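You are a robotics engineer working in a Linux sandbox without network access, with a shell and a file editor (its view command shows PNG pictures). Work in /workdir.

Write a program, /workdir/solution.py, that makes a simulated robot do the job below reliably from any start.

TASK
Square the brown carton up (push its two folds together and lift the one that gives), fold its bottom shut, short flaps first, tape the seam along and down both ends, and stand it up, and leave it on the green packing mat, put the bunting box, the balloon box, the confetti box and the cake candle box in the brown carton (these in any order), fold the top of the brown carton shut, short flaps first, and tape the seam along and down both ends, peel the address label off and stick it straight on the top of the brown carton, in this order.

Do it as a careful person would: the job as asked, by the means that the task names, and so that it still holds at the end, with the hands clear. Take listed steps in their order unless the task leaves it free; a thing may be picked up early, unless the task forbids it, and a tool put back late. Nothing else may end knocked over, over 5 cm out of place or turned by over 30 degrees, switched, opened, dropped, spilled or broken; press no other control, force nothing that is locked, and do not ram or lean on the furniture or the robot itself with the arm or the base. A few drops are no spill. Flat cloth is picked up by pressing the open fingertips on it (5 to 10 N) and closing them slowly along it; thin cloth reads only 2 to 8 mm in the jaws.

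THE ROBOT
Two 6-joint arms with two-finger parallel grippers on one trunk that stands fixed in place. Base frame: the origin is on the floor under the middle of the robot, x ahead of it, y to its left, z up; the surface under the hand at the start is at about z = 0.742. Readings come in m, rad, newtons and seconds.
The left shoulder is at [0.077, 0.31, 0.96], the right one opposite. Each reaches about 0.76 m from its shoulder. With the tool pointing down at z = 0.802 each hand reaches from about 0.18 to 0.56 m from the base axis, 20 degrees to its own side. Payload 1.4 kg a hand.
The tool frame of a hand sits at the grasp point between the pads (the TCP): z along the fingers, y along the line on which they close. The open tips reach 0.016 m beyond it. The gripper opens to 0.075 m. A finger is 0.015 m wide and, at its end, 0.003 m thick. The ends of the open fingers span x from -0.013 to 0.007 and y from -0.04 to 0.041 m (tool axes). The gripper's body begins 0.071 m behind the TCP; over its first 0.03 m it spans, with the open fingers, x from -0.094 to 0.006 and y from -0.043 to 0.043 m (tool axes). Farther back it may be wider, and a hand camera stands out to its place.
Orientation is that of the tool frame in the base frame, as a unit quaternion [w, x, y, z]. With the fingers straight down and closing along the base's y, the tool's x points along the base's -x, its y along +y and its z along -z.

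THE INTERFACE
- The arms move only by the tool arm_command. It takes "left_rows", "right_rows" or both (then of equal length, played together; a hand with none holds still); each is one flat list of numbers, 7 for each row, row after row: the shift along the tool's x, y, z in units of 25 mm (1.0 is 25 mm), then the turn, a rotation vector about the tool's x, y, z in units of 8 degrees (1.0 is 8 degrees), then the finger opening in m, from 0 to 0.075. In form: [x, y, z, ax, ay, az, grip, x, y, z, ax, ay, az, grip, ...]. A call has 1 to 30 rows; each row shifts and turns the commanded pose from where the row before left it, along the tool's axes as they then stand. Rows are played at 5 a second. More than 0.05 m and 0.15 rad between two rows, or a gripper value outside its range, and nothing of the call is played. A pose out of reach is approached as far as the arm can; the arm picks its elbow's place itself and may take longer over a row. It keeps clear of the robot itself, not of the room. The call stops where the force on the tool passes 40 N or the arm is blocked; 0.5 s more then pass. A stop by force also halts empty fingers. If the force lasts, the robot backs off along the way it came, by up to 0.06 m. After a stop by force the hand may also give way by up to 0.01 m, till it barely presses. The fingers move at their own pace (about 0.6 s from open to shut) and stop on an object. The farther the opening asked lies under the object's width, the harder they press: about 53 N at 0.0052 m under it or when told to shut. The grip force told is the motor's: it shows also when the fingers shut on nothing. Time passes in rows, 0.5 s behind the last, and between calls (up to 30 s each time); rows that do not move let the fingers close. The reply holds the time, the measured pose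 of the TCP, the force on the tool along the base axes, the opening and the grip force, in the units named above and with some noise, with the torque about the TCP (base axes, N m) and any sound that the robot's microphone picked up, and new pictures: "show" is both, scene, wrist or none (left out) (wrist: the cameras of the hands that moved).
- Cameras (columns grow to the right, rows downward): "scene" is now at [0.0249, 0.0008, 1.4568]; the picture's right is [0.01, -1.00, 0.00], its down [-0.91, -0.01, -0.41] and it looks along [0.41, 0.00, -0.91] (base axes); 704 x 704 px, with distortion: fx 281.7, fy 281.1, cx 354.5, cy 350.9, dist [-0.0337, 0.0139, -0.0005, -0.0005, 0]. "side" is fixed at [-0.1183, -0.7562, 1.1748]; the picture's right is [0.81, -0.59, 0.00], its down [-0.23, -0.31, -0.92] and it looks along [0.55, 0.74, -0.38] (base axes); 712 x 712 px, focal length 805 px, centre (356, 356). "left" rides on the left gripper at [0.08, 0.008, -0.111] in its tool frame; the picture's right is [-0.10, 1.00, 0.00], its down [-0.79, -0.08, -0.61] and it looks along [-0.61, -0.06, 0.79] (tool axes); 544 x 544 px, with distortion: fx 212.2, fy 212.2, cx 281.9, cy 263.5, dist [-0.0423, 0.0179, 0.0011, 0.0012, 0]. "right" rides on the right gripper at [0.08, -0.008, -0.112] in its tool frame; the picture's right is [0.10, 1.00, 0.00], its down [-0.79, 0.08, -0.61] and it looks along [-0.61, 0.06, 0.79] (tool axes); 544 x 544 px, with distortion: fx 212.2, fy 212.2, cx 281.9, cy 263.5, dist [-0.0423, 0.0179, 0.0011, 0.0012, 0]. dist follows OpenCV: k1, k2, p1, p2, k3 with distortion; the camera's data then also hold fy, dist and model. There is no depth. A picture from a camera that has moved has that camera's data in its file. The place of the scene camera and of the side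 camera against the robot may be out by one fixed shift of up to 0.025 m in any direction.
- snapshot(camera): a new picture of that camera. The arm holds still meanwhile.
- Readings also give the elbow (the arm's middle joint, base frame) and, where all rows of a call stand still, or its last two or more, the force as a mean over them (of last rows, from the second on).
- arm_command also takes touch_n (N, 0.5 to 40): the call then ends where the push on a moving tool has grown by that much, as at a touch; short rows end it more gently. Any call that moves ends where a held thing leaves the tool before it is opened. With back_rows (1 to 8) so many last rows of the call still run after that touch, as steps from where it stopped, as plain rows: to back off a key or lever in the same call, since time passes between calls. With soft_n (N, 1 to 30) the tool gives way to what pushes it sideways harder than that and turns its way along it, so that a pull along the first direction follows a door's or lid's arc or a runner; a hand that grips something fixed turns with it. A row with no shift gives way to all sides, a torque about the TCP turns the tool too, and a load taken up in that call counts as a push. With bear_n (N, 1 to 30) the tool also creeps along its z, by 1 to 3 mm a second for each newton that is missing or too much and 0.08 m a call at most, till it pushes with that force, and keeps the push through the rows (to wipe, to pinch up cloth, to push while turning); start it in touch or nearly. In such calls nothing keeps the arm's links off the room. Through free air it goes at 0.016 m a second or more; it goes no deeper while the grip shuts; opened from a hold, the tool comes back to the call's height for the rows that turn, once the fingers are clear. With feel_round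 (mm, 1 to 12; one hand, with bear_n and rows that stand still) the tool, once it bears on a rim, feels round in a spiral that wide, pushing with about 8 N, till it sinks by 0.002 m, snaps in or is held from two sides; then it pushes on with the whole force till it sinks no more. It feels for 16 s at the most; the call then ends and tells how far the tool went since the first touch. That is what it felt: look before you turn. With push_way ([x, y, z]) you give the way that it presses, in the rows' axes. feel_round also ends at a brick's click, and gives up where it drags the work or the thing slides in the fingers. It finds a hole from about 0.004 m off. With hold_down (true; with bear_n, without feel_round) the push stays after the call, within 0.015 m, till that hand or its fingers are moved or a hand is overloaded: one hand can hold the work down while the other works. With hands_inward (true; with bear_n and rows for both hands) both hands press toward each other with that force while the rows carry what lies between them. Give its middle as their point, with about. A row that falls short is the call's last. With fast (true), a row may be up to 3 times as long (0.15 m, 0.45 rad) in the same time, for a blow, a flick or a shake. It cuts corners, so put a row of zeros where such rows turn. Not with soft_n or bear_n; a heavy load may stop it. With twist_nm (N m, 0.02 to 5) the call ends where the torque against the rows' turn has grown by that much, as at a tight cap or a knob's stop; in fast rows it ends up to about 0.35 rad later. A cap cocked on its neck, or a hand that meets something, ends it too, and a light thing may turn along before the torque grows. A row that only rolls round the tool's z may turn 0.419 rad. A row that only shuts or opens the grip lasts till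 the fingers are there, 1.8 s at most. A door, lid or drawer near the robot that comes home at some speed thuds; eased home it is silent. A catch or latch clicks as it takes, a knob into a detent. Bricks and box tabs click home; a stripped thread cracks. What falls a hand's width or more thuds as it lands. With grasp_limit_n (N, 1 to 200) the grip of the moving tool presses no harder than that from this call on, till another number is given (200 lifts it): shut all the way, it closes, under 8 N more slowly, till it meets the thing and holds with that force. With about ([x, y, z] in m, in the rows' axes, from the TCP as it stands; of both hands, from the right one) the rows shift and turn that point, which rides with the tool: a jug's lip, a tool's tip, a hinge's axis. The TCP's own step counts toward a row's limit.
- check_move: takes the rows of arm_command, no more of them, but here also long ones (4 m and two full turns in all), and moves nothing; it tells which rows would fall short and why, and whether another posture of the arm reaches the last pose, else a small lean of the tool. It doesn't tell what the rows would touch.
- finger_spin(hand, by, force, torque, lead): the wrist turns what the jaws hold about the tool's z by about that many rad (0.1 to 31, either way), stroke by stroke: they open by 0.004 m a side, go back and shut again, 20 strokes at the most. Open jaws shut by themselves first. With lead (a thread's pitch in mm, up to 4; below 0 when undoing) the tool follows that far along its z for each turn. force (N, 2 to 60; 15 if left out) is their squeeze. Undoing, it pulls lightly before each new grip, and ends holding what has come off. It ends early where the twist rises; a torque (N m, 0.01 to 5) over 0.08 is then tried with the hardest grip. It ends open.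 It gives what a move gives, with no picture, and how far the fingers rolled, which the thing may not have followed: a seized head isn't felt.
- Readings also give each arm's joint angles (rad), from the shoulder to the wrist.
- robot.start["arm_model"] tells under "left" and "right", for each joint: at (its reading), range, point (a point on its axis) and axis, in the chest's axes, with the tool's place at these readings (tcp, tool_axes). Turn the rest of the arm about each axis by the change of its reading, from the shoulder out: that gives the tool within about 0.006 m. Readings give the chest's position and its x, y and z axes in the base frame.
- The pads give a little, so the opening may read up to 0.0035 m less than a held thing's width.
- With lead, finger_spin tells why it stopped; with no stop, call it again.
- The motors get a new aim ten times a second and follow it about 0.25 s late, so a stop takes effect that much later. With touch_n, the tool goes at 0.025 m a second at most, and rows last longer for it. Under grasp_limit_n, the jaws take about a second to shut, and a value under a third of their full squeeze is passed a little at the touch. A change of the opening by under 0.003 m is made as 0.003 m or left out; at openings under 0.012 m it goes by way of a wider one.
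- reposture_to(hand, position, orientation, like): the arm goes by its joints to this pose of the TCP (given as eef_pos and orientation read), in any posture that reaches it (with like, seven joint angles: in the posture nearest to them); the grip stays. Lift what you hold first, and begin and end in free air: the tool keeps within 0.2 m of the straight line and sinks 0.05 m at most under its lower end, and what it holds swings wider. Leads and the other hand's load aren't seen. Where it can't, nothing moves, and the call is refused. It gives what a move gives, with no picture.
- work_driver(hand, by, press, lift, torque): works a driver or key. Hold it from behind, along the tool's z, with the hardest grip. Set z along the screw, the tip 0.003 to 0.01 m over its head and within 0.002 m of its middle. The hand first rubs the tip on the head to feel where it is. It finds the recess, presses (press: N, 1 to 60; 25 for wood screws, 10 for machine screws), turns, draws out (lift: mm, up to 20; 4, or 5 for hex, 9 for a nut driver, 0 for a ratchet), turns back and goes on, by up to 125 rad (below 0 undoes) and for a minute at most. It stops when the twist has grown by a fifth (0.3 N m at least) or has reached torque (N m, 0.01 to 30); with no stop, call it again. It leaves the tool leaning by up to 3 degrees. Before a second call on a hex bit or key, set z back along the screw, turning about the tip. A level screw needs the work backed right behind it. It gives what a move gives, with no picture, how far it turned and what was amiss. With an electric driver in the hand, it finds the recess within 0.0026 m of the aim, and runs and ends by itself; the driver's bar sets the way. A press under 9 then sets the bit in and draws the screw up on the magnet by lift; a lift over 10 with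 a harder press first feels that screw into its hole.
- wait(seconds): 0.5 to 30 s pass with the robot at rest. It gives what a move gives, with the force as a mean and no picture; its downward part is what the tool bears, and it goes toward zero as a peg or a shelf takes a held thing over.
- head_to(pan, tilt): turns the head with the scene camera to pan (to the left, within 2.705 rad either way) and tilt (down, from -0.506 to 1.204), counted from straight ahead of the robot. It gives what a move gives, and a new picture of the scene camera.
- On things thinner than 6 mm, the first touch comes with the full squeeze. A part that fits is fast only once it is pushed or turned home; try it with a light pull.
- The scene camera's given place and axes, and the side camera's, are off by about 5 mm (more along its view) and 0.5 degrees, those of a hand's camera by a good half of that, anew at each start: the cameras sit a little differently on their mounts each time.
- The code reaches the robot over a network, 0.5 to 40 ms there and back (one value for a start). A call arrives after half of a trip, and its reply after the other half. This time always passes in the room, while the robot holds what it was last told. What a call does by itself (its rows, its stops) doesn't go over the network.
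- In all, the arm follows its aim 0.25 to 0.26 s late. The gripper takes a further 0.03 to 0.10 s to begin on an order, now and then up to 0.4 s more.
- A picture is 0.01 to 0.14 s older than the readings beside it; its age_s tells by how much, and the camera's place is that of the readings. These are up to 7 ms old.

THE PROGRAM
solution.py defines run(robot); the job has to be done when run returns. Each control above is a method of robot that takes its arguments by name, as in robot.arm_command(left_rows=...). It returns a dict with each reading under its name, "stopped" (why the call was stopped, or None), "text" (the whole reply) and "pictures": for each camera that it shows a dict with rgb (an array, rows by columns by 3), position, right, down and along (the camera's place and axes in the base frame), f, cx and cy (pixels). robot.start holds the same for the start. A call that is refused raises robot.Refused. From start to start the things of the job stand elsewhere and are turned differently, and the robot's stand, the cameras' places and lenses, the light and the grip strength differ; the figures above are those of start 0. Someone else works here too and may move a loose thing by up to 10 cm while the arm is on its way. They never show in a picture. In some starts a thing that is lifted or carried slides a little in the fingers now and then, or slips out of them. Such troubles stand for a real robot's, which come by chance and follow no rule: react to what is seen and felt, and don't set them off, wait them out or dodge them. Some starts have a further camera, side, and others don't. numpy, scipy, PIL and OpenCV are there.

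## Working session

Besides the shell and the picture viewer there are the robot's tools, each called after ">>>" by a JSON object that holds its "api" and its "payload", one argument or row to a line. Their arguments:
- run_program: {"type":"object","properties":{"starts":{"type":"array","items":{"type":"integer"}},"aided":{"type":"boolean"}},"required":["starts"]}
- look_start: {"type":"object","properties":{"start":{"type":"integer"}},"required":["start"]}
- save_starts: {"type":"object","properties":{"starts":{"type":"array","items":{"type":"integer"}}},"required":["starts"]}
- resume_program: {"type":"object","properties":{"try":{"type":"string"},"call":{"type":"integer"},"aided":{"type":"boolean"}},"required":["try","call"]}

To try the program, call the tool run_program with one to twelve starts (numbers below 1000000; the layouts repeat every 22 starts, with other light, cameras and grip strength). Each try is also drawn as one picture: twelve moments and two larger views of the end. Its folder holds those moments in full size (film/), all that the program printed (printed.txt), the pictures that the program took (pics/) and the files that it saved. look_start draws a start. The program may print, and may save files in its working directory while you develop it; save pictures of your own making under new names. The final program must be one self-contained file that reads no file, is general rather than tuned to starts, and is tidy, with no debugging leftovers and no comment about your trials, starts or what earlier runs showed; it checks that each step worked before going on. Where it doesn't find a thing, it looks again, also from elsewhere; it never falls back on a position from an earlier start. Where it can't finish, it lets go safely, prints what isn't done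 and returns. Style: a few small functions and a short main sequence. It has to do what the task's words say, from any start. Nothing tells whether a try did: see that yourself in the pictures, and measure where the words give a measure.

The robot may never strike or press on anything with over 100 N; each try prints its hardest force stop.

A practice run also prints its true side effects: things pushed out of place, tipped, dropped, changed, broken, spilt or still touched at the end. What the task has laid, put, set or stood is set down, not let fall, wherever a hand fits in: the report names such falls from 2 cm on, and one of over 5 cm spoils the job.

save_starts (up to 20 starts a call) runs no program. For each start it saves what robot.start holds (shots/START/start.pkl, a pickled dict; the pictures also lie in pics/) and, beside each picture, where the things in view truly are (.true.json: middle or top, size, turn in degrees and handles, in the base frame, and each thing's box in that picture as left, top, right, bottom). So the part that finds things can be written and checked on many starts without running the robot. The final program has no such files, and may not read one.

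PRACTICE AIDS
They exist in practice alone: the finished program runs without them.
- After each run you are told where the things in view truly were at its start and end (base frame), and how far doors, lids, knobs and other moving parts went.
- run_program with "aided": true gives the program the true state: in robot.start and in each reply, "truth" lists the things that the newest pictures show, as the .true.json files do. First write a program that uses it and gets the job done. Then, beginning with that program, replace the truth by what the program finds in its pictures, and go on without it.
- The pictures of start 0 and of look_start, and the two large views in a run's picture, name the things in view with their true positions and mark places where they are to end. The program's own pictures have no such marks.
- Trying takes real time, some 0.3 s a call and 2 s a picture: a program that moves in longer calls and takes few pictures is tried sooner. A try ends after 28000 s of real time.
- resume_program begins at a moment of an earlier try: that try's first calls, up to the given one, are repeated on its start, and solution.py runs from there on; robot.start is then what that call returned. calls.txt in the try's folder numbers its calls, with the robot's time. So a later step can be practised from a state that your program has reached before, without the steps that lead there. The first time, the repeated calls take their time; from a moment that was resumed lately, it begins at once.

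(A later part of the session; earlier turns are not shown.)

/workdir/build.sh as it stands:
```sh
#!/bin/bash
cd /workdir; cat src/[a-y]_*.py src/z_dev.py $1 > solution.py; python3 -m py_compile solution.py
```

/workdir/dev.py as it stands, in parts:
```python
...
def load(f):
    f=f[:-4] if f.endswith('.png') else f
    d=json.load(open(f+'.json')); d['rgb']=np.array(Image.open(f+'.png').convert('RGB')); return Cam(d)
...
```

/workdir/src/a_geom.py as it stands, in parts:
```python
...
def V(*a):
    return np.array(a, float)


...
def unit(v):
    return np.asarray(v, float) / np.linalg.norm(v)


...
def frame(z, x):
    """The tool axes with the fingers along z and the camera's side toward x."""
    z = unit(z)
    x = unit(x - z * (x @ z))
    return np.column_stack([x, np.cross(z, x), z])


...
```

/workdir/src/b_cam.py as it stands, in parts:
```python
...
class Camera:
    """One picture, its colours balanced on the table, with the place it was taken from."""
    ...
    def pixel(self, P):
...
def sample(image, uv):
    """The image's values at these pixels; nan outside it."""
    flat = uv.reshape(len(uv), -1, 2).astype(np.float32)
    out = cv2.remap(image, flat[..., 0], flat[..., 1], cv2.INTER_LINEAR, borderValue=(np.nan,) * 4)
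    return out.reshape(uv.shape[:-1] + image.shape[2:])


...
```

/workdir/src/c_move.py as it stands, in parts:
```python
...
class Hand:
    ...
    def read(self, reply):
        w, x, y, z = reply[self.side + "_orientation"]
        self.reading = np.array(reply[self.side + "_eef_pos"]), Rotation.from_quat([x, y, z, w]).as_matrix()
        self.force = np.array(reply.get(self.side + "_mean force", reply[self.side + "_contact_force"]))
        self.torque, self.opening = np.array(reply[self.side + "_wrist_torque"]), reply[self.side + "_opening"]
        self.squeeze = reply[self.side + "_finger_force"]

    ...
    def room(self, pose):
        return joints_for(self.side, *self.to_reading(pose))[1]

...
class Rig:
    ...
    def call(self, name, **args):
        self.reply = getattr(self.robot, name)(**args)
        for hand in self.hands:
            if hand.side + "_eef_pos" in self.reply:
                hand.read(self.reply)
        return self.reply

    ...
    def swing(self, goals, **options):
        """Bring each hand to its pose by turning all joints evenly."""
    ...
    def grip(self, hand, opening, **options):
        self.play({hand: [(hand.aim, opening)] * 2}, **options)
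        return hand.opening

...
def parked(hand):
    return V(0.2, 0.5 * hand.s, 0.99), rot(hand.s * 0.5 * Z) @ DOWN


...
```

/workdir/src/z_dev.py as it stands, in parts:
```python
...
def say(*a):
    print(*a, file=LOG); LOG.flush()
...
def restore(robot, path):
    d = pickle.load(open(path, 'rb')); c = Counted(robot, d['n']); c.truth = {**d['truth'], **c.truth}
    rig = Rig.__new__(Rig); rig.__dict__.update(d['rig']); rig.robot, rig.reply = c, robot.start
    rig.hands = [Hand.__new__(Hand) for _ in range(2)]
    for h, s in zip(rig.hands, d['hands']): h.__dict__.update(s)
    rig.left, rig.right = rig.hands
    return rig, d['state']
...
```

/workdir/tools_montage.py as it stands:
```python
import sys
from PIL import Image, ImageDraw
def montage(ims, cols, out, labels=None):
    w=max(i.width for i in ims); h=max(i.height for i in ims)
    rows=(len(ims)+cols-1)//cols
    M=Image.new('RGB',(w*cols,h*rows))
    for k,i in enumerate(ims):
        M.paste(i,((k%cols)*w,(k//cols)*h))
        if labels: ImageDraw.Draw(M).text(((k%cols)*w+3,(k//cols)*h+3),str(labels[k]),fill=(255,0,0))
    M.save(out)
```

```bash
cd /workdir && cat src/c_move.py src/z_dev.py e1.py; cat mont.py
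```

```text
# ---------------------------------------------------------------- moving

class Hand:
    """One arm: its last commanded pose, and what is known of how its readings differ from the truth."""

    def __init__(self, side, reply):
        self.side, self.s = side, SIDE[side]
        self.read(reply)
        self.aim, self.grip = self.reading, OPEN
        self.error, self.doubt = ERROR_MEAN.copy(), np.diag(ERROR_SPREAD**2)

    def read(self, reply):
        w, x, y, z = reply[self.side + "_orientation"]
        self.reading = np.array(reply[self.side + "_eef_pos"]), Rotation.from_quat([x, y, z, w]).as_matrix()
        self.force = np.array(reply.get(self.side + "_mean force", reply[self.side + "_contact_force"]))
        self.torque, self.opening = np.array(reply[self.side + "_wrist_torque"]), reply[self.side + "_opening"]
        self.squeeze = reply[self.side + "_finger_force"]

    def offset(self, pose, terms=16):
        return error_terms(self.side, *pose)[:, :terms] @ self.error[:terms]

    def to_true(self, pose):
        e = self.offset(pose)
        return pose[0] + e[:3], rot(e[3:]) @ pose[1]

    def to_reading(self, pose):
        guess = pose
        for _ in range(2):
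            e = self.offset(guess)
            guess = pose[0] - e[:3], rot(-e[3:]) @ pose[1]
        return guess

    def learn(self, H, seen, noise):
        gain = self.doubt @ H.T @ np.linalg.inv(H @ self.doubt @ H.T + noise)
        self.error = self.error + gain @ (seen - H @ self.error)
        self.doubt = self.doubt - gain @ H @ self.doubt

    def room(self, pose):
        return joints_for(self.side, *self.to_reading(pose))[1]

    @property
    def pose(self):
        return self.to_true(self.reading)

    @property
    def goal(self):
        return self.to_true(self.aim)


class Rig:
    """The robot, with absolute moves in the frame in which the head camera sees the mat."""

    def __init__(self, robot):
        self.robot, self.reply = robot, robot.start
        self.left, self.right = self.hands = [Hand(side, robot.start) for side in SIDE]
        self.mat = None

    def call(self, name, **args):
        self.reply = getattr(self.robot, name)(**args)
        for hand in self.hands:
            if hand.side + "_eef_pos" in self.reply:
                hand.read(self.reply)
        return self.reply

    def play(self, tracks, **options):
        """Play one (pose as read, opening) a row for each hand; tell whether something stopped it."""
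        length = max(len(track) for track in tracks.values())
        tracks = {hand: track + track[-1:] * (length - len(track)) for hand, track in tracks.items()}
        for first in range(0, length, 30):
            parts, args = {hand: track[first:first + 30] for hand, track in tracks.items()}, {}
            for hand, part in parts.items():
                (p, R), rows = hand.aim, []
                for (p1, R1), grip in part:
                    rows += [*(R.T @ (p1 - p) / 0.025), *(rotvec(R.T @ R1) / (8 * DEG)), grip]
                    p, R = p1, R1
                args[hand.side + "_rows"] = [float(v) for v in rows]
            reply = self.call("arm_command", **args, **options)
            stopped = reply["stopped"] or ("out of reach" if "out of reach" in reply["text"] else None)
            for hand, part in parts.items():
                if stopped and "measured one" in stopped:
                    hand.aim = hand.reading
                elif stopped:
                    poses = [hand.aim] + [pose for pose, _ in part]
                    fine = [between(a, b, t) for a, b in zip(poses, poses[1:]) for t in np.linspace(0, 1, 11)]
                    hand.aim = min(fine, key=lambda pose: gap(pose, hand.reading))
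                else:
                    hand.aim = part[-1][0]
                hand.grip = part[-1][1]
            if stopped:
                return stopped
        return None

    def move(self, paths, speed=0.2, turn=0.7, rest=0, **options):
        """Lead each hand through its waypoints (position, axes[, opening]), in step with the other."""
        legs = max(len(path) for path in paths.values())
        tracks = {hand: [] for hand in paths}
        last = {hand: (hand.aim, hand.grip) for hand in paths}
        for leg in range(legs):
            ends = {hand: (hand.to_reading(path[leg][:2]), path[leg][2] if len(path[leg]) > 2 else last[hand][1])
                    if leg < len(path) else last[hand] for hand, path in paths.items()}
            rows = max(rows_needed(last[hand][0], ends[hand][0], speed, turn) for hand in paths)
            for hand in paths:
                tracks[hand] += [(between(last[hand][0], ends[hand][0], (n + 1) / rows), ends[hand][1])
                                 for n in range(rows)]
            last = ends
        for hand, track in tracks.items():
            if min(joints_for(hand.side, *pose)[1] for pose, _ in track) < 0:
                raise Failed(f"a move of the {hand.side} hand is out of reach")
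            track += track[-1:] * rest
        return self.play(tracks, **options)

    def swing(self, goals, **options):
        """Bring each hand to its pose by turning all joints evenly."""
        tracks = {}
        for hand, goal in goals.items():
            end = hand.to_reading(goal[:2])
            (q0, _), (q1, room) = joints_for(hand.side, *hand.aim), joints_for(hand.side, *end)
            if room < 0:
                raise Failed(f"a pose of the {hand.side} hand is out of reach")
            poses = [chain(hand.side, q0 + (q1 - q0) * t)[:2] for t in np.linspace(0, 1, 13)]
            rows = int(np.ceil(12 * max(max(np.linalg.norm(b[0] - a[0]) / 0.044, np.linalg.norm(rotvec(a[1].T @ b[1])) / 0.14)
                                        for a, b in zip(poses, poses[1:])) + 1e-6))
            grip = goal[2] if len(goal) > 2 else hand.grip
            tracks[hand] = [(chain(hand.side, q0 + (q1 - q0) * (n + 1) / rows)[:2], grip) for n in range(rows)]
        return self.play(tracks, **options)

    def grip(self, hand, opening, **options):
        self.play({hand: [(hand.aim, opening)] * 2}, **options)
        return hand.opening

    def look(self, hand):
        """A picture of the hand's camera, placed by the mat where that shows; the arm's errors are learnt from it."""
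        raw, pivot = Camera(self.call("snapshot", camera=hand.side)["pictures"][hand.side]), hand.reading[0]
        H = error_terms(hand.side, *hand.reading)
        slack = np.r_[[0.0008] * 3, [0.3 * DEG] * 3]
        spread = np.sqrt(np.diag(H @ hand.doubt @ H.T) + slack**2)
        known = H @ hand.error
        cam = raw.moved(known, pivot)
        fit = fit_to_mat(cam, self.mat, pivot + known[:3], 3 * spread, rough=spread[3:].max() > DEG)
        if fit is None or (abs(fit[0]) > 5 * spread).any():
            return cam
        hand.learn(H, known + fit[0], fit[1] + np.diag(slack**2))
        return cam.moved(fit[0], pivot + known[:3])


def gap(a, b):
    return np.linalg.norm(a[0] - b[0]) + 0.1 * np.linalg.norm(a[1] - b[1])


def rows_needed(a, b, speed, turn):
    return int(max(1, np.ceil(np.linalg.norm(b[0] - a[0]) / (0.2 * speed) - 0.02),
                   np.ceil(np.linalg.norm(rotvec(a[1].T @ b[1])) / (0.2 * turn) - 0.02)))


def parked(hand):
    return V(0.2, 0.5 * hand.s, 0.99), rot(hand.s * 0.5 * Z) @ DOWN


def calibrate(rig):
    """Show each hand's camera the mat from several postures."""
    views = [(-0.07, 0.17, 0.17, -10, 25, 0), (-0.09, 0.10, 0.14, -75, 25, 20), (-0.12, 0.03, 0.13, -20, 5, -25),
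             (-0.11, 0.14, 0.14, 50, 25, 25), (-0.02, 0.20, 0.15, -70, 20, -25), (-0.08, 0.12, 0.2, -30, 40, 0)]
    for hand in rig.hands:
        for x, y, z, yaw, pitch, roll in views:
            R = rot(hand.s * yaw * DEG * Z) @ rot(-pitch * DEG * Y) @ rot(hand.s * roll * DEG * X) @ DOWN
            p = rig.mat + V(x, hand.s * y, z)
            while hand.room((p, R)) < 0.1 and p[0] > 0.25:
                p = p - 0.02 * X
            if hand.room((p, R)) > 0.05:
                rig.swing({hand: (p, R)})
                rig.look(hand)
        rig.swing({hand: parked(hand)})


# ================================================================ dev harness
import pickle, os, sys, json, traceback, time
np.set_printoptions(precision=3, suppress=True, linewidth=170)
LOG = open('log.txt', 'w')
def say(*a):
    print(*a, file=LOG); LOG.flush()
class Counted:
    def __init__(s, robot, n=0): s.r = robot; s.n = n; s.start = robot.start; s.truth = {}; s.note(robot.start)
    def note(s, r):
        s.now = {t['name']: t for t in r.get('truth', [])}
        s.truth.update(s.now)
    def __getattr__(s, name):
        f = getattr(s.r, name)
        def g(**k):
            r = f(**k); s.n += 1; s.note(r)
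            if r.get('stopped'): say('   [%d] stop:' % s.n, str(r['stopped'])[:150])
            for line in r.get('text', '').split('\n'):
                if not line.startswith(('left_', 'right_', 'clock', 'chest', 'head', 'left joints', 'right joints', 'stopped in', 'stops so', 'taken')) and line: say('   [%d] text:' % s.n, line[:200])
            return r
        return g
def checkpoint(rig, name, **state):
    robot, reply = rig.robot, rig.reply; rig.robot = rig.reply = None
    pickle.dump(dict(n=robot.n, truth=robot.truth, rig={k: v for k, v in rig.__dict__.items() if k not in ('left', 'right', 'hands')}, hands=[h.__dict__ for h in rig.hands], state=state), open(f'cp_{name}.pkl', 'wb'))
    rig.robot, rig.reply = robot, reply; say('== checkpoint', name, 'call', robot.n)
def restore(robot, path):
    d = pickle.load(open(path, 'rb')); c = Counted(robot, d['n']); c.truth = {**d['truth'], **c.truth}
    rig = Rig.__new__(Rig); rig.__dict__.update(d['rig']); rig.robot, rig.reply = c, robot.start
    rig.hands = [Hand.__new__(Hand) for _ in range(2)]
    for h, s in zip(rig.hands, d['hands']): h.__dict__.update(s)
    rig.left, rig.right = rig.hands
    return rig, d['state']
def tell(rig, tag='', cams=('side',), names=None):
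    T = {}
    for c in cams:
        rig.call('snapshot', camera=c); T.update(rig.robot.now)
    out = []
    for n, t in T.items():
        if 'now' in t: out.append(n[13:].replace(' flap', '').replace('bottom', 'B').replace('top', 'T') + '=%.0f' % t['now'])
        elif n in (names or ('brown carton',)): out.append('%s %s y%s t%s' % (n, t['centre'], t['yaw'], t['tilt']))
    say('[%d]' % rig.robot.n, tag, 'L', rig.left.pose[0], rig.left.force.round(0), 'R', rig.right.pose[0], rig.right.force.round(0), '\n      ', ', '.join(sorted(out)))
    return T
def run(robot):
    try: experiment(robot)
    except Exception: say(traceback.format_exc()); print('EXC')
def tip(p,Rm,g=0.0): return (p-Rm[:,2]*TIP,Rm,g)
def flat(T):
    c=T['brown carton']; C=V(*c['centre'][:2],0.742); a=c['yaw']*DEG; u=V(np.cos(a),np.sin(a),0); return C,u,np.cross(Z,u)
def stiff(rig,h):
    q0=joints_for(h.side,*h.aim)[0]; q1=joints_for(h.side,*h.reading)[0]; p,_,P,A=chain(h.side,q1); J=np.vstack([np.cross(A,p-P).T,A.T])
    say('     ',h.side,'dq',q1-q0,'tau',(J.T@np.r_[h.force,rig.reply[h.side+'_wrist_torque']]).round(2))
def experiment(robot):
    rig,_=restore(robot,'/workdir/runs/008_start7/cp_drag.pkl'); L,R=rig.hands; T=rig.robot.truth
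    C,u,v=flat(T)
    pit=42*DEG; d=unit(v+0.7*u); zt=d*np.cos(pit)-Z*np.sin(pit)
    RL=frame(zt,np.cross(Z,d)*-1); RR=frame(-Z+0.5*v-0.45*u,u)
    e=C+0.075*u-0.1265*v; far=C+0.085*u+0.130*v
    say([h.room(p[:2]) for h,p in ((L,tip(e,RL)),(R,tip(far,RR)))])
    rig.swing({L:tip(e-0.02*d+0.08*Z,RL),R:tip(far+0.02*v+0.08*Z,RR)})
    rig.move({L:[tip(e-0.02*d+0.0065*Z,RL)],R:[tip(far+0.02*v+0.003*Z,RR)]},speed=0.08)
    rig.move({R:[tip(far+0.003*Z,RR)]},speed=0.03)
    rig.call('snapshot',camera='left'); tell(rig,'before')
    for k in (0.0,0.008,0.016,0.024):
        rig.move({L:[tip(e+k*d+0.0065*Z,RL)]},speed=0.02,rest=2); tell(rig,'in %.3f'%k); rig.call('snapshot',camera='left')
    checkpoint(rig,'in',e=e,d=d,RL=RL)
    up=RL[:,1]*np.sign(RL[2,1])
    for g in (0.025,0.05,0.075):
        rig.move({L:[tip(e+k*d+0.0055*Z+up*g/2,RL,g)]},speed=0.02,rest=3); tell(rig,'open %.3f'%g); say(L.opening,L.squeeze)
    checkpoint(rig,'open',e=e,d=d,RL=RL)
    rig.move({L:[tip(e+k*d+0.0065*Z,RL,0)]},speed=0.03,rest=3); tell(rig,'closed again')
#!/usr/bin/env python3
"""mont.py out cols size files...  (file may end in @x0,y0,x1,y1)"""
import sys
from PIL import Image, ImageDraw
out,cols,size=sys.argv[1],int(sys.argv[2]),int(sys.argv[3]); ims=[];L=[]
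for f in sys.argv[4:]:
    f,_,c=f.partition('@'); i=Image.open(f).convert('RGB')
    if c: i=i.crop(tuple(map(int,c.split(','))))
    ims.append(i.resize((size,int(size*i.height/i.width)),Image.LANCZOS)); L.append(f.split('/')[-1][:-4])
from tools_montage import montage
montage(ims,cols,out,L)
```

View /workdir/start0/pics/000_scene.png

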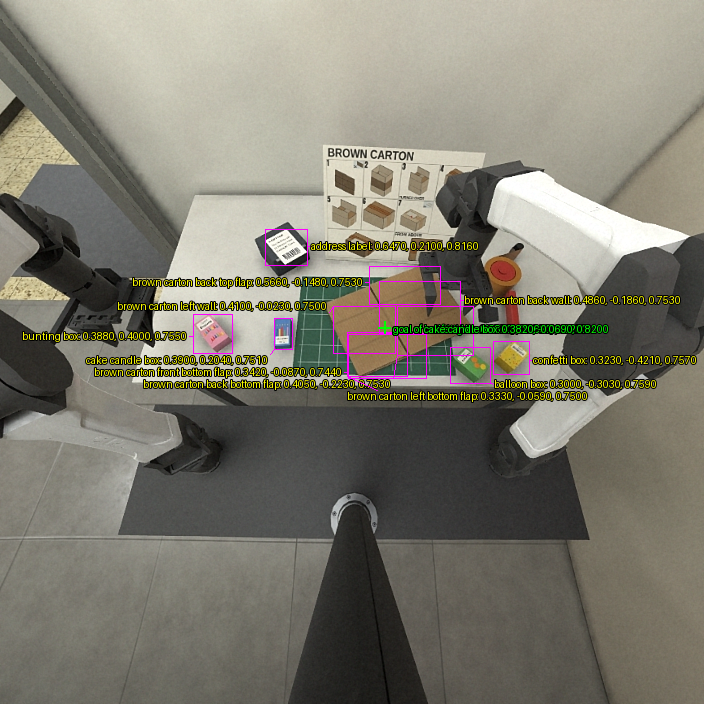

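View /workdir/start0/pics/000_side.png

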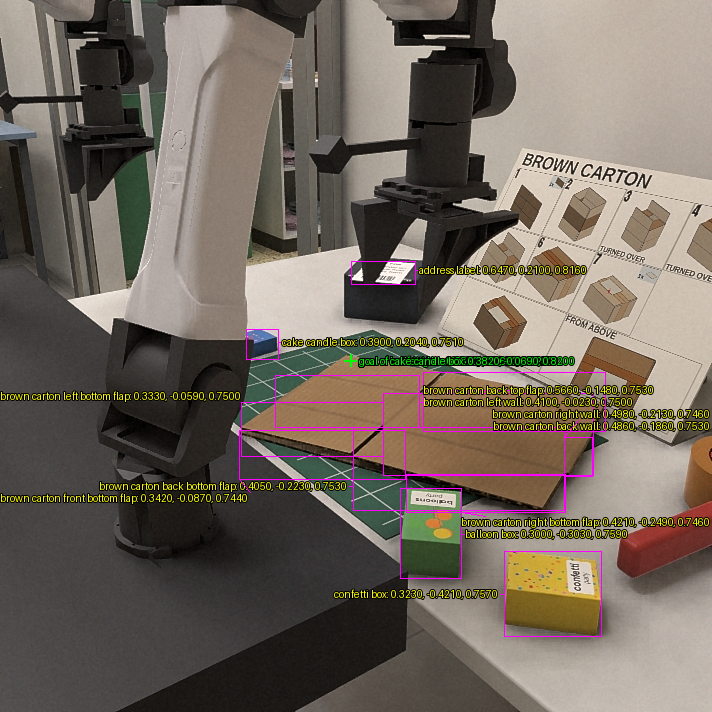

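```bash
cd /workdir && ls runs runs/012_start7 runs/012_start7/pics v; cat runs/012_start7/log.txt | cut -c1-300; python3 -c "
import json
for t in json.load(open('shots/7/pics/000_scene.true.json')): print(t)
" | cut -c1-400
```

```text
runs:
003_start8
004_start18
005_start7
006_start7
007_start7
008_start7
009_start7
010_start7
011_start7
012_start7

runs/012_start7:
calls.txt
cp_in.pkl
cp_open.pkl
film
film.png
log.txt
pics
printed.txt
solution.py

runs/012_start7/pics:
043_scene.json
043_scene.png
048_left.json
048_left.png
049_side.json
049_side.png
051_side.json
051_side.png
052_left.json
052_left.png
054_side.json
054_side.png
055_left.json
055_left.png
057_side.json
057_side.png
058_left.json
058_left.png
060_side.json
060_side.png
061_left.json
061_left.png
063_side.json
063_side.png
066_side.json
066_side.png
068_side.json
068_side.png
071_side.json
071_side.png

v:
m1.png
m2.png
[np.float64(0.3111944953111716), np.float64(0.5971099006242451)]
   [34] text: left hand out of reach, approached as far as the arm can: row 3 (row 3: the arm would meet the robot's body; short by 0.013 m and 0.0 rad)
[37] before L [0.281 0.016 0.804] [1. 1. 1.] R [ 0.563 -0.017  0.759] [ 0. -1.  2.] 
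       back B=0, back T=0, back wall=178, brown carton [0.435, 0.072, 0.744] y-90.0 t0, front B=0, front T=0, left B=0, left T=0, right B=-0
   [38] text: left hand out of reach, approached as far as the arm can: row 1 (row 1: the arm would meet the robot's body; short by 0.004 m and 0.0 rad)
[39] in 0.000 L [0.281 0.016 0.804] [ 0. -0.  2.] R [ 0.563 -0.017  0.759] [ 1. -1.  2.] 
       back B=0, back T=0, back wall=178, brown carton [0.435, 0.072, 0.744] y-90.0 t0, front B=0, front T=0, left B=0, left T=0, right B=-0
   [41] text: left hand out of reach, approached as far as the arm can: row 1 (row 1: the arm would meet the robot's body; short by 0.004 m and 0.0 rad)
[42] in 0.008 L [0.281 0.016 0.804] [1. 0. 0.] R [ 0.563 -0.017  0.759] [-1. -1.  2.] 
       back B=0, back T=0, back wall=178, brown carton [0.435, 0.072, 0.744] y-90.0 t0, front B=0, front T=0, left B=0, left T=0, right B=-0
   [44] text: left hand out of reach, approached as far as the arm can: row 1 (row 1: the arm would meet the robot's body; short by 0.004 m and 0.0 rad)
[45] in 0.016 L [0.281 0.016 0.804] [ 1. -0.  0.] R [ 0.563 -0.017  0.759] [ 0. -0.  3.] 
       back B=0, back T=0, back wall=178, brown carton [0.435, 0.072, 0.744] y-90.0 t0, front B=0, front T=0, left B=0, left T=0, right B=-0
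   [47] text: left hand out of reach, approached as far as the arm can: row 1 (row 1: the arm would meet the robot's body; short by 0.004 m and 0.0 rad)
[48] in 0.024 L [0.281 0.016 0.804] [ 0. -1.  1.] R [ 0.563 -0.017  0.759] [-0. -0.  3.] 
       back B=0, back T=0, back wall=178, brown carton [0.435, 0.072, 0.744] y-90.0 t0, front B=0, front T=0, left B=0, left T=0, right B=-0
== checkpoint in call 49
   [50] text: left hand out of reach, approached as far as the arm can: row 1 (row 1: the arm would meet the robot's body; short by 0.003 m and 0.0 rad)
[51] open 0.025 L [0.281 0.017 0.803] [1. 1. 1.] R [ 0.563 -0.017  0.759] [ 1. -1.  3.] 
       back B=0, back T=0, back wall=178, brown carton [0.435, 0.072, 0.744] y-90.0 t0, front B=0, front T=0, left B=0, left T=0, right B=-0
0.025 0.1
   [52] text: left hand out of reach, approached as far as the arm can: row 1 (row 1: the arm would meet the robot's body; short by 0.003 m and 0.0 rad)
[53] open 0.050 L [0.282 0.016 0.803] [-0. -1. -0.] R [ 0.563 -0.017  0.759] [ 0. -1.  2.] 
       back B=0, back T=0, back wall=178, brown carton [0.435, 0.072, 0.744] y-90.0 t0, front B=0, front T=0, left B=0, left T=0, right B=-0
0.05 0.1
[55] open 0.075 L [ 0.328 -0.026  0.784] [-9.  6. 10.] R [ 0.569 -0.017  0.762] [ 3. -0.  1.] 
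       back B=0, back T=0, back wall=178, brown carton [0.44, 0.067, 0.744] y-88.0 t0, front B=-0, front T=0, left B=0, left T=0, right B=-0
0.075 0.0
== checkpoint open call 55
[57] closed again L [ 0.321 -0.012  0.765] [ 0. -0.  2.] R [ 0.575 -0.016  0.766] [ 3. -1.  2.] 
       back B=0, back T=0, back wall=178, brown carton [0.449, 0.063, 0.744] y-87.0 t0, front B=0, front T=0, left B=0, left T=0, right B=-0
time_s
things
```

```bash
cd /workdir && python3 -c "
import json
d=json.load(open('shots/7/pics/000_scene.true.json'))
print(type(d), list(d)[:5])
for t in (d['things'] if 'things' in d else d): print(json.dumps(t)[:330])
"; cat dev.py; ./mont.py v/m1.png 2 700 runs/012_start7/pics/048_left.png runs/012_start7/pics/049_side.png@150,250,650,600
```

```text
<class 'dict'> ['time_s', 'things']
{"name": "brown carton", "centre": [0.454, 0.11, 0.744], "size": [0.21, 0.101, 0.004], "yaw": -88.0, "tilt": 0, "foot_top_z": [0.742, 0.745]}
{"name": "green packing mat", "top": [0.435, 0.05, 0.742], "size": [0.44, 0.32], "yaw": -90.0}
{"name": "bunting box", "centre": [0.458, 0.515, 0.755], "size": [0.052, 0.1, 0.03], "yaw": 44.0, "tilt": 0, "foot_top_z": [0.74, 0.77], "box": [176, 319, 193, 344]}
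{"name": "brown carton inside", "top": [0.41, 0.109, 0.82], "size": [0.198, 0.138], "yaw": -88.0}
{"name": "balloon box", "centre": [0.323, -0.36, 0.758], "size": [0.05, 0.08, 0.036], "yaw": -169.0, "tilt": 0, "foot_top_z": [0.74, 0.776], "box": [483, 382, 524, 407]}
{"name": "confetti box", "centre": [0.325, -0.263, 0.757], "size": [0.05, 0.07, 0.035], "yaw": -109.0, "tilt": 0, "foot_top_z": [0.74, 0.775], "box": [451, 374, 481, 408]}
{"name": "cake candle box", "centre": [0.379, 0.318, 0.751], "size": [0.045, 0.085, 0.022], "yaw": 25.0, "tilt": 0, "foot_top_z": [0.74, 0.762], "box": [238, 344, 272, 370]}
{"name": "address label", "centre": [0.562, 0.345, 0.816], "size": [0.076, 0.114, 0.0], "yaw": -98.0, "tilt": 0, "foot_top_z": [0.815, 0.816], "box": [244, 275, 275, 296]}
{"name": "brown carton back bottom flap", "centre": [0.37, -0.042, 0.753], "handles": [[0.341, -0.077, 0.753]], "moves": "turns", "axis": [0.03, -1.0, 0.0], "pivot": [0.408, -0.041, 0.753], "now": 0.0, "shut_open": [90.0, 0.0], "box": [345, 356, 421, 385]}
{"name": "brown carton left bottom flap", "centre": [0.369, 0.138, 0.75], "handles": [[0.34, 0.113, 0.751]], "moves": "turns", "axis": [0.03, -1.0, 0.03], "pivot": [0.407, 0.139, 0.75], "now": 0.0, "shut_open": [90.0, 0.0], "box": [290, 353, 345, 379]}
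{"name": "brown carton right bottom flap", "centre": [0.374, -0.072, 0.746], "handles": [[0.344, -0.049, 0.746]], "moves": "turns", "axis": [-0.03, 1.0, -0.03], "pivot": [0.413, -0.071, 0.746], "now": -0.0, "shut_open": [90.0, 0.0]}
{"name": "brown carton front bottom flap", "centre": [0.366, 0.107, 0.744], "handles": [[0.335, 0.141, 0.744]], "moves": "turns", "axis": [-0.03, 1.0, 0.0], "pivot": [0.404, 0.108, 0.744], "now": 0.0, "shut_open": [90.0, 0.0], "box": [290, 357, 364, 383]}
{"name": "brown carton left wall", "centre": [0.454, 0.14, 0.75], "moves": "turns", "axis": [-1.0, -0.03, 0.0], "pivot": [0.456, 0.065, 0.751], "now": 2.0, "shut_open": [90.0, 0.0], "box": [293, 325, 348, 355]}
{"name": "brown carton back wall", "centre": [0.459, -0.04, 0.753], "moves": "turns", "axis": [-1.0, -0.03, 0.0], "pivot": [0.461, -0.145, 0.751], "now": 178.0, "shut_open": [90.0, 0.0], "box": [345, 325, 409, 358]}
{"name": "brown carton left top flap", "centre": [0.539, 0.142, 0.75], "handles": [[0.568, 0.143, 0.75]], "moves": "turns", "axis": [-0.03, 1.0, -0.03], "pivot": [0.5, 0.141, 0.75], "now": 0.0, "shut_open": [90.0, 0.0], "box": [300, 306, 349, 327]}
{"name": "label feeder", "centre": [0.588, 0.341, 0.777], "size": [0.12, 0.118, 0.075], "yaw": -98.0, "tilt": 0, "foot_top_z": [0.74, 0.815], "box": [239, 269, 290, 316]}
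from lib0 import *
import json,glob
from PIL import Image,ImageDraw
from tools_montage import montage
def load(f):
    f=f[:-4] if f.endswith('.png') else f
    d=json.load(open(f+'.json')); d['rgb']=np.array(Image.open(f+'.png').convert('RGB')); return Cam(d)
def truth0(i):
    T={}
    for c in ['scene','right','left','side']:
        for t in json.load(open(f'shots/{i}/pics/000_{c}.true.json'))['things']: T[t['name']]=t
    return T
exec(open('/workdir/vis0.py').read())
```

View /workdir/v/m1.png

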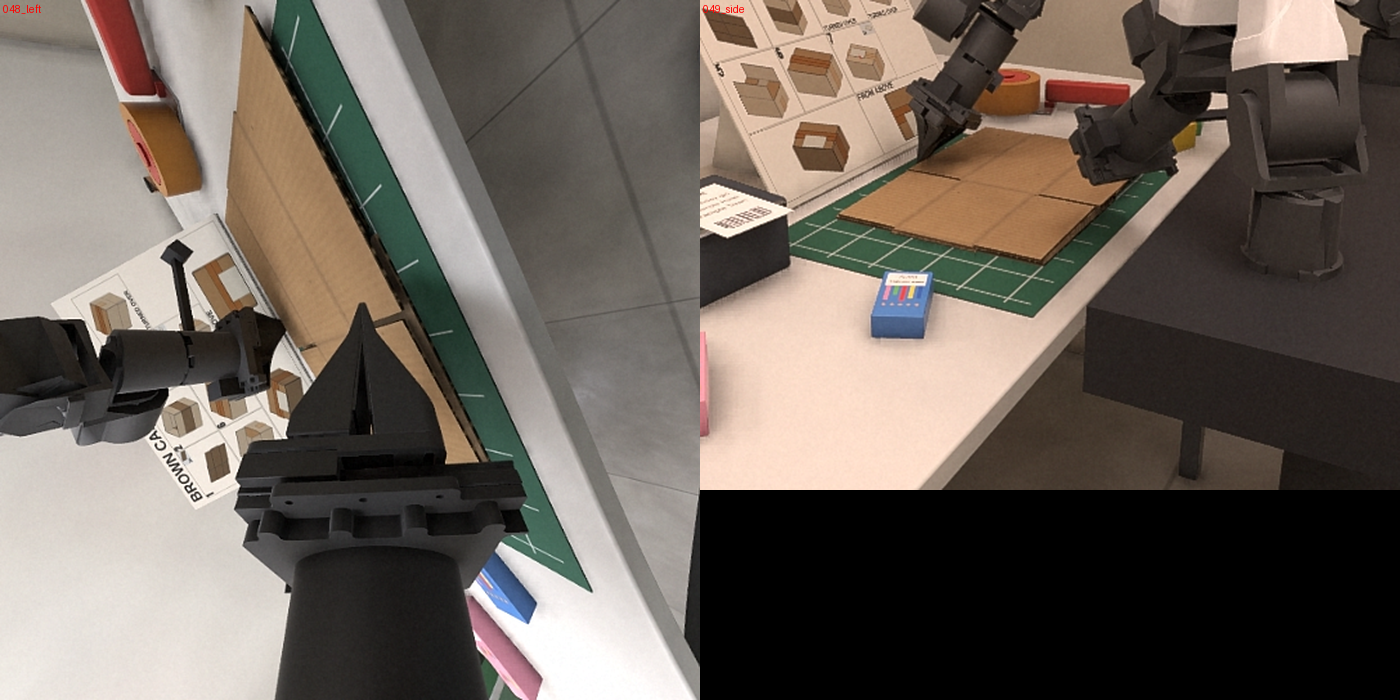

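```bash
cd /workdir && ./mont.py v/m1.png 3 520 start0/pics/000_left.png runs/012_start7/pics/048_left.png@150,200,450,500 start0/pics/000_side.png@300,80,560,340 runs/012_start7/pics/049_side.png@280,240,400,380 runs/012_start7/pics/049_side.png@400,280,560,420 runs/012_start7/pics/068_side.png@380,280,560,440
```

```text
(no output)
```

View /workdir/v/m1.png

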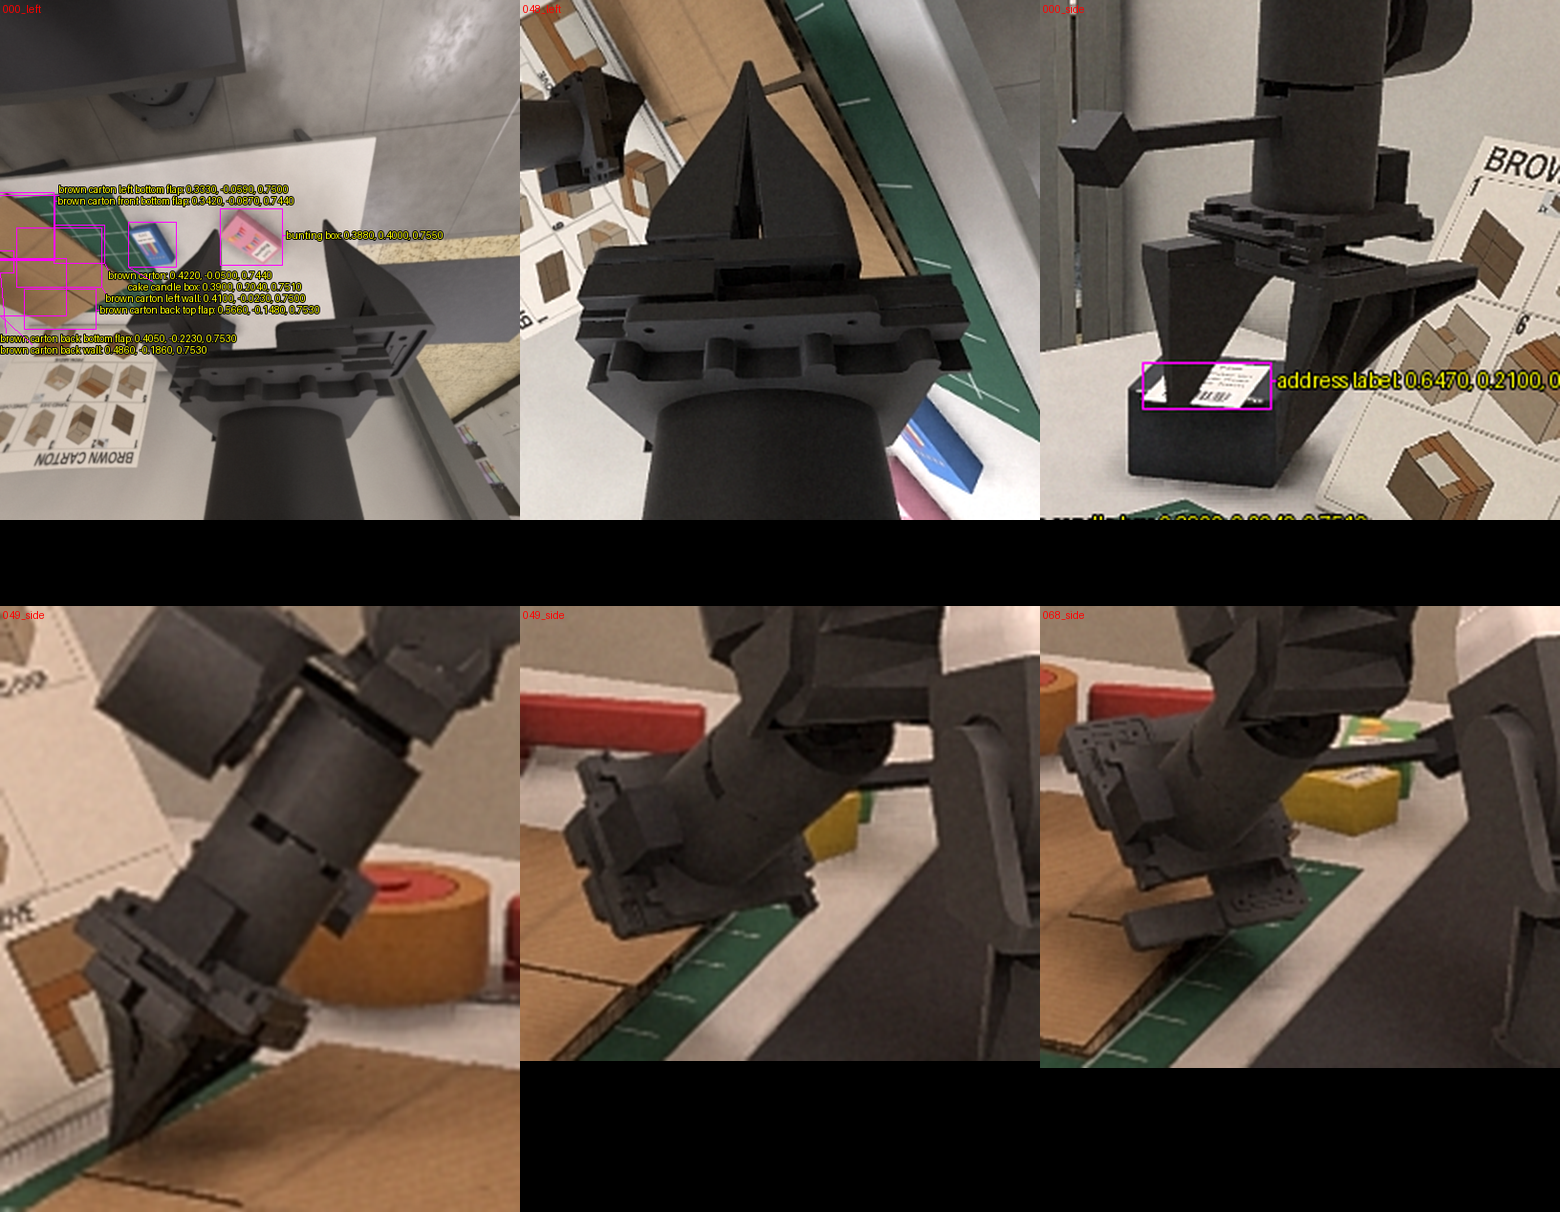

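```bash
cd /workdir && cat > e2.py <<'EOF'
def experiment(robot):
    rig,_=restore(robot,'/workdir/runs/008_start7/cp_drag.pkl'); L,R=rig.hands; T=rig.robot.truth
    cam=Camera(rig.call('snapshot',camera='side')['pictures']['side'])
    say(cam.p,cam.R)
    p=V(0.33,0.40,0.93); d=unit(p+0.05*Z-cam.p); out=[]
    rig.swing({R:parked(R)})
    h=unit(d*V(1,1,0)); dn=np.cross(d,np.cross(d,Z)); dn=unit(dn)
    say(d,dn)
    for k,xh in enumerate((-h,np.cross(Z,h),-np.cross(Z,h),h)):
        for zt in (dn,-Z):
            Rm=frame(zt,xh)
            if L.room((p,Rm))>0.02: break
        else:
            say('no',k); continue
        rig.swing({L:(p,Rm)})
        for g in (0.0,0.075):
            rig.grip(L,g); rig.call('snapshot',camera='side'); out.append((rig.robot.n,L.pose,g))
    pickle.dump(out,open('poses.pkl','wb')); say(out)
EOF
./build.sh e2.py
```

```text
(no output)
```

>>> {"api": "resume_program", "payload": {
  "try": "008_start7",
  "call": 32,
  "aided": true
}}

```text
start 7: the program ran to its end; ended at 69 s after 17 calls; force stops 0; side effects: none; picture: runs/013_start7/film.png
truly, at the start (base frame, m): brown carton middle [0.454, 0.11, 0.744], turned -88.0 degrees; green packing mat top [0.435, 0.05, 0.742], turned -90.0 degrees; bunting box middle [0.458, 0.515, 0.755], turned 44.0 degrees; brown carton inside top [0.41, 0.109, 0.82], turned -88.0 degrees; balloon box middle [0.323, -0.36, 0.758], turned -169.0 degrees; confetti box middle [0.325, -0.263, 0.757], turned -109.0 degrees; cake candle box middle [0.379, 0.318, 0.751], turned 25.0 degrees; address label middle [0.562, 0.345, 0.816], turned -98.0 degrees; brown carton back bottom flap middle [0.37, -0.042, 0.753], turned to 0.0 degrees (shut 90.0, open 0.0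); brown carton left bottom flap middle [0.369, 0.138, 0.75], turned to 0.0 degrees (shut 90.0, open 0.0); brown carton right bottom flap middle [0.374, -0.072, 0.746], turned to -0.0 degrees (shut 90.0, open 0.0); brown carton front bottom flap middle [0.366, 0.107, 0.744], turned to 0.0 degrees (shut 90.0, open 0.0); brown carton left wall middle [0.454, 0.14, 0.75], turned to 2.0 degrees (shut 90.0, open 0.0); brown carton back wall middle [0.459, -0.04, 0.753], turned to 178.0 degrees (shut 90.0, open 0.0); brown carton left top flap middle [0.539, 0.142, 0.75], turned to 0.0 degrees (shut 90.0, open 0.0); label feeder middle [0.588, 0.341, 0.777], turned -98.0 degrees
truly, at the end (base frame, m): brown carton middle [0.435, 0.072, 0.744], turned -90.0 degrees; green packing mat top [0.435, 0.05, 0.742], turned -90.0 degrees; bunting box middle [0.458, 0.515, 0.755], turned 44.0 degrees; brown carton inside top [0.39, 0.072, 0.82], turned -90.0 degrees; balloon box middle [0.323, -0.36, 0.758], turned -169.0 degrees; confetti box middle [0.325, -0.263, 0.757], turned -109.0 degrees; cake candle box middle [0.379, 0.318, 0.751], turned 25.0 degrees; address label middle [0.562, 0.345, 0.816], turned -98.0 degrees; label feeder middle [0.588, 0.341, 0.777], turned -98.0 degrees; brown carton left bottom flap middle [0.35, 0.102, 0.75], turned to 0.0 degrees (shut 90.0, open 0.0); brown carton left wall middle [0.435, 0.102, 0.75], turned to 2.0 degrees (shut 90.0, open 0.0); brown carton front bottom flap middle [0.346, 0.072, 0.744], turned to 0.0 degrees (shut 90.0, open 0.0); brown carton left top flap middle [0.52, 0.102, 0.75], turned to 0.0 degrees (shut 90.0, open 0.0); brown carton front top flap middle [0.524, 0.072, 0.744], turned to 0.0 degrees (shut 90.0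, open 0.0)
truly, parts that move: brown carton back bottom flap turns from 90 (shut) to 0 (open) degrees: 0 at the start, 0 to 0 on the way, 0 at the end; brown carton left bottom flap turns from 90 (shut) to 0 (open) degrees: 0 at the start, 0 to 0 on the way, 0 at the end; brown carton right bottom flap turns from 90 (shut) to 0 (open) degrees: -0 at the start, -0 to -0 on the way, -0 at the end; brown carton front bottom flap turns from 90 (shut) to 0 (open) degrees: 0 at the start, 0 to 0 on the way, 0 at the end; brown carton left wall turns from 90 (shut) to 0 (open) degrees: 2 at the start, 2 to 2 on the way, 2 at the end; brown carton back wall turns from 90 (shut) to 0 (open) degrees: 178 at the start, 178 to 178 on the way, 178 at the end; brown carton left top flap turns from 90 (shut) to 0 (open) degrees: 0 at the start, 0 to 0 on the way, 0 at the end; brown carton front top flap turns from 90 (shut) to 0 (open) degrees: 0 at the start, 0 to 0 on the way, 0 at the end
```

```bash
cd /workdir && cat > tgrid.py <<'EOF'
import pickle,glob,sys,json,numpy as np,cv2
from PIL import Image,ImageDraw
exec(open('src/a_geom.py').read()); exec(open('src/b_cam.py').read())
from tools_montage import montage
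def loadc(f):
    f=f[:-4] if f.endswith('.png') else f
    d=json.load(open(f+'.json')); d['rgb']=np.array(Image.open(f+'.png').convert('RGB')); return Camera(d)
if __name__=='__main__':
    out=pickle.load(open('runs/013_start7/poses.pkl','rb')); fs=sorted(glob.glob('runs/013_start7/pics/*_side.png'))[-len(out):]
    ims=[];L=[]
    for (n,(p,R),g),f in zip(out,fs):
        cam=loadc(f); d=R.T@unit(p-cam.p); ax=0 if abs(d[1])>abs(d[0]) else 1
        a=np.arange(-0.14,0.14,0.0005); b=np.arange(-0.26,0.04,0.0005)
        P=p+a[None,:,None]*R[:,ax]+b[:,None,None]*R[:,2]
        im=np.nan_to_num(sample(cam.rgb.astype(np.float32),cam.pixel(P)))
        im=Image.fromarray((255*(im/255)**0.6).astype(np.uint8)); dr=ImageDraw.Draw(im)
        for x in range(-12,13,2):
            for z in range(-24,4,2):
                c=((x/100+0.14)/0.0005,(z/100+0.26)/0.0005); dr.ellipse([c[0]-1,c[1]-1,c[0]+1,c[1]+1],fill=(255,0,0) if x==0 or z==0 else (0,255,0))
        ims.append(im); L.append('%s g%.3f %s'%('xy'[ax],g,d.round(2)))
    montage(ims,3,'v/m1.png',L)
EOF
python3 tgrid.py; tail -5 runs/013_start7/log.txt | cut -c1-200; grep no runs/013_start7/log.txt
```

```text
       [ 0.   ,  0.243, -0.97 ]])), 0.075), (47, (array([0.329, 0.4  , 0.931]), array([[ 0.52 , -0.844, -0.135],
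       [-0.818, -0.537,  0.206],
       [-0.246,  0.003, -0.969]])), 0.0), (49, (array([0.33 , 0.4  , 0.931]), array([[ 0.521, -0.843, -0.134],
       [-0.817, -0.538,  0.207],
       [-0.247,  0.001, -0.969]])), 0.075)]
no 1
```

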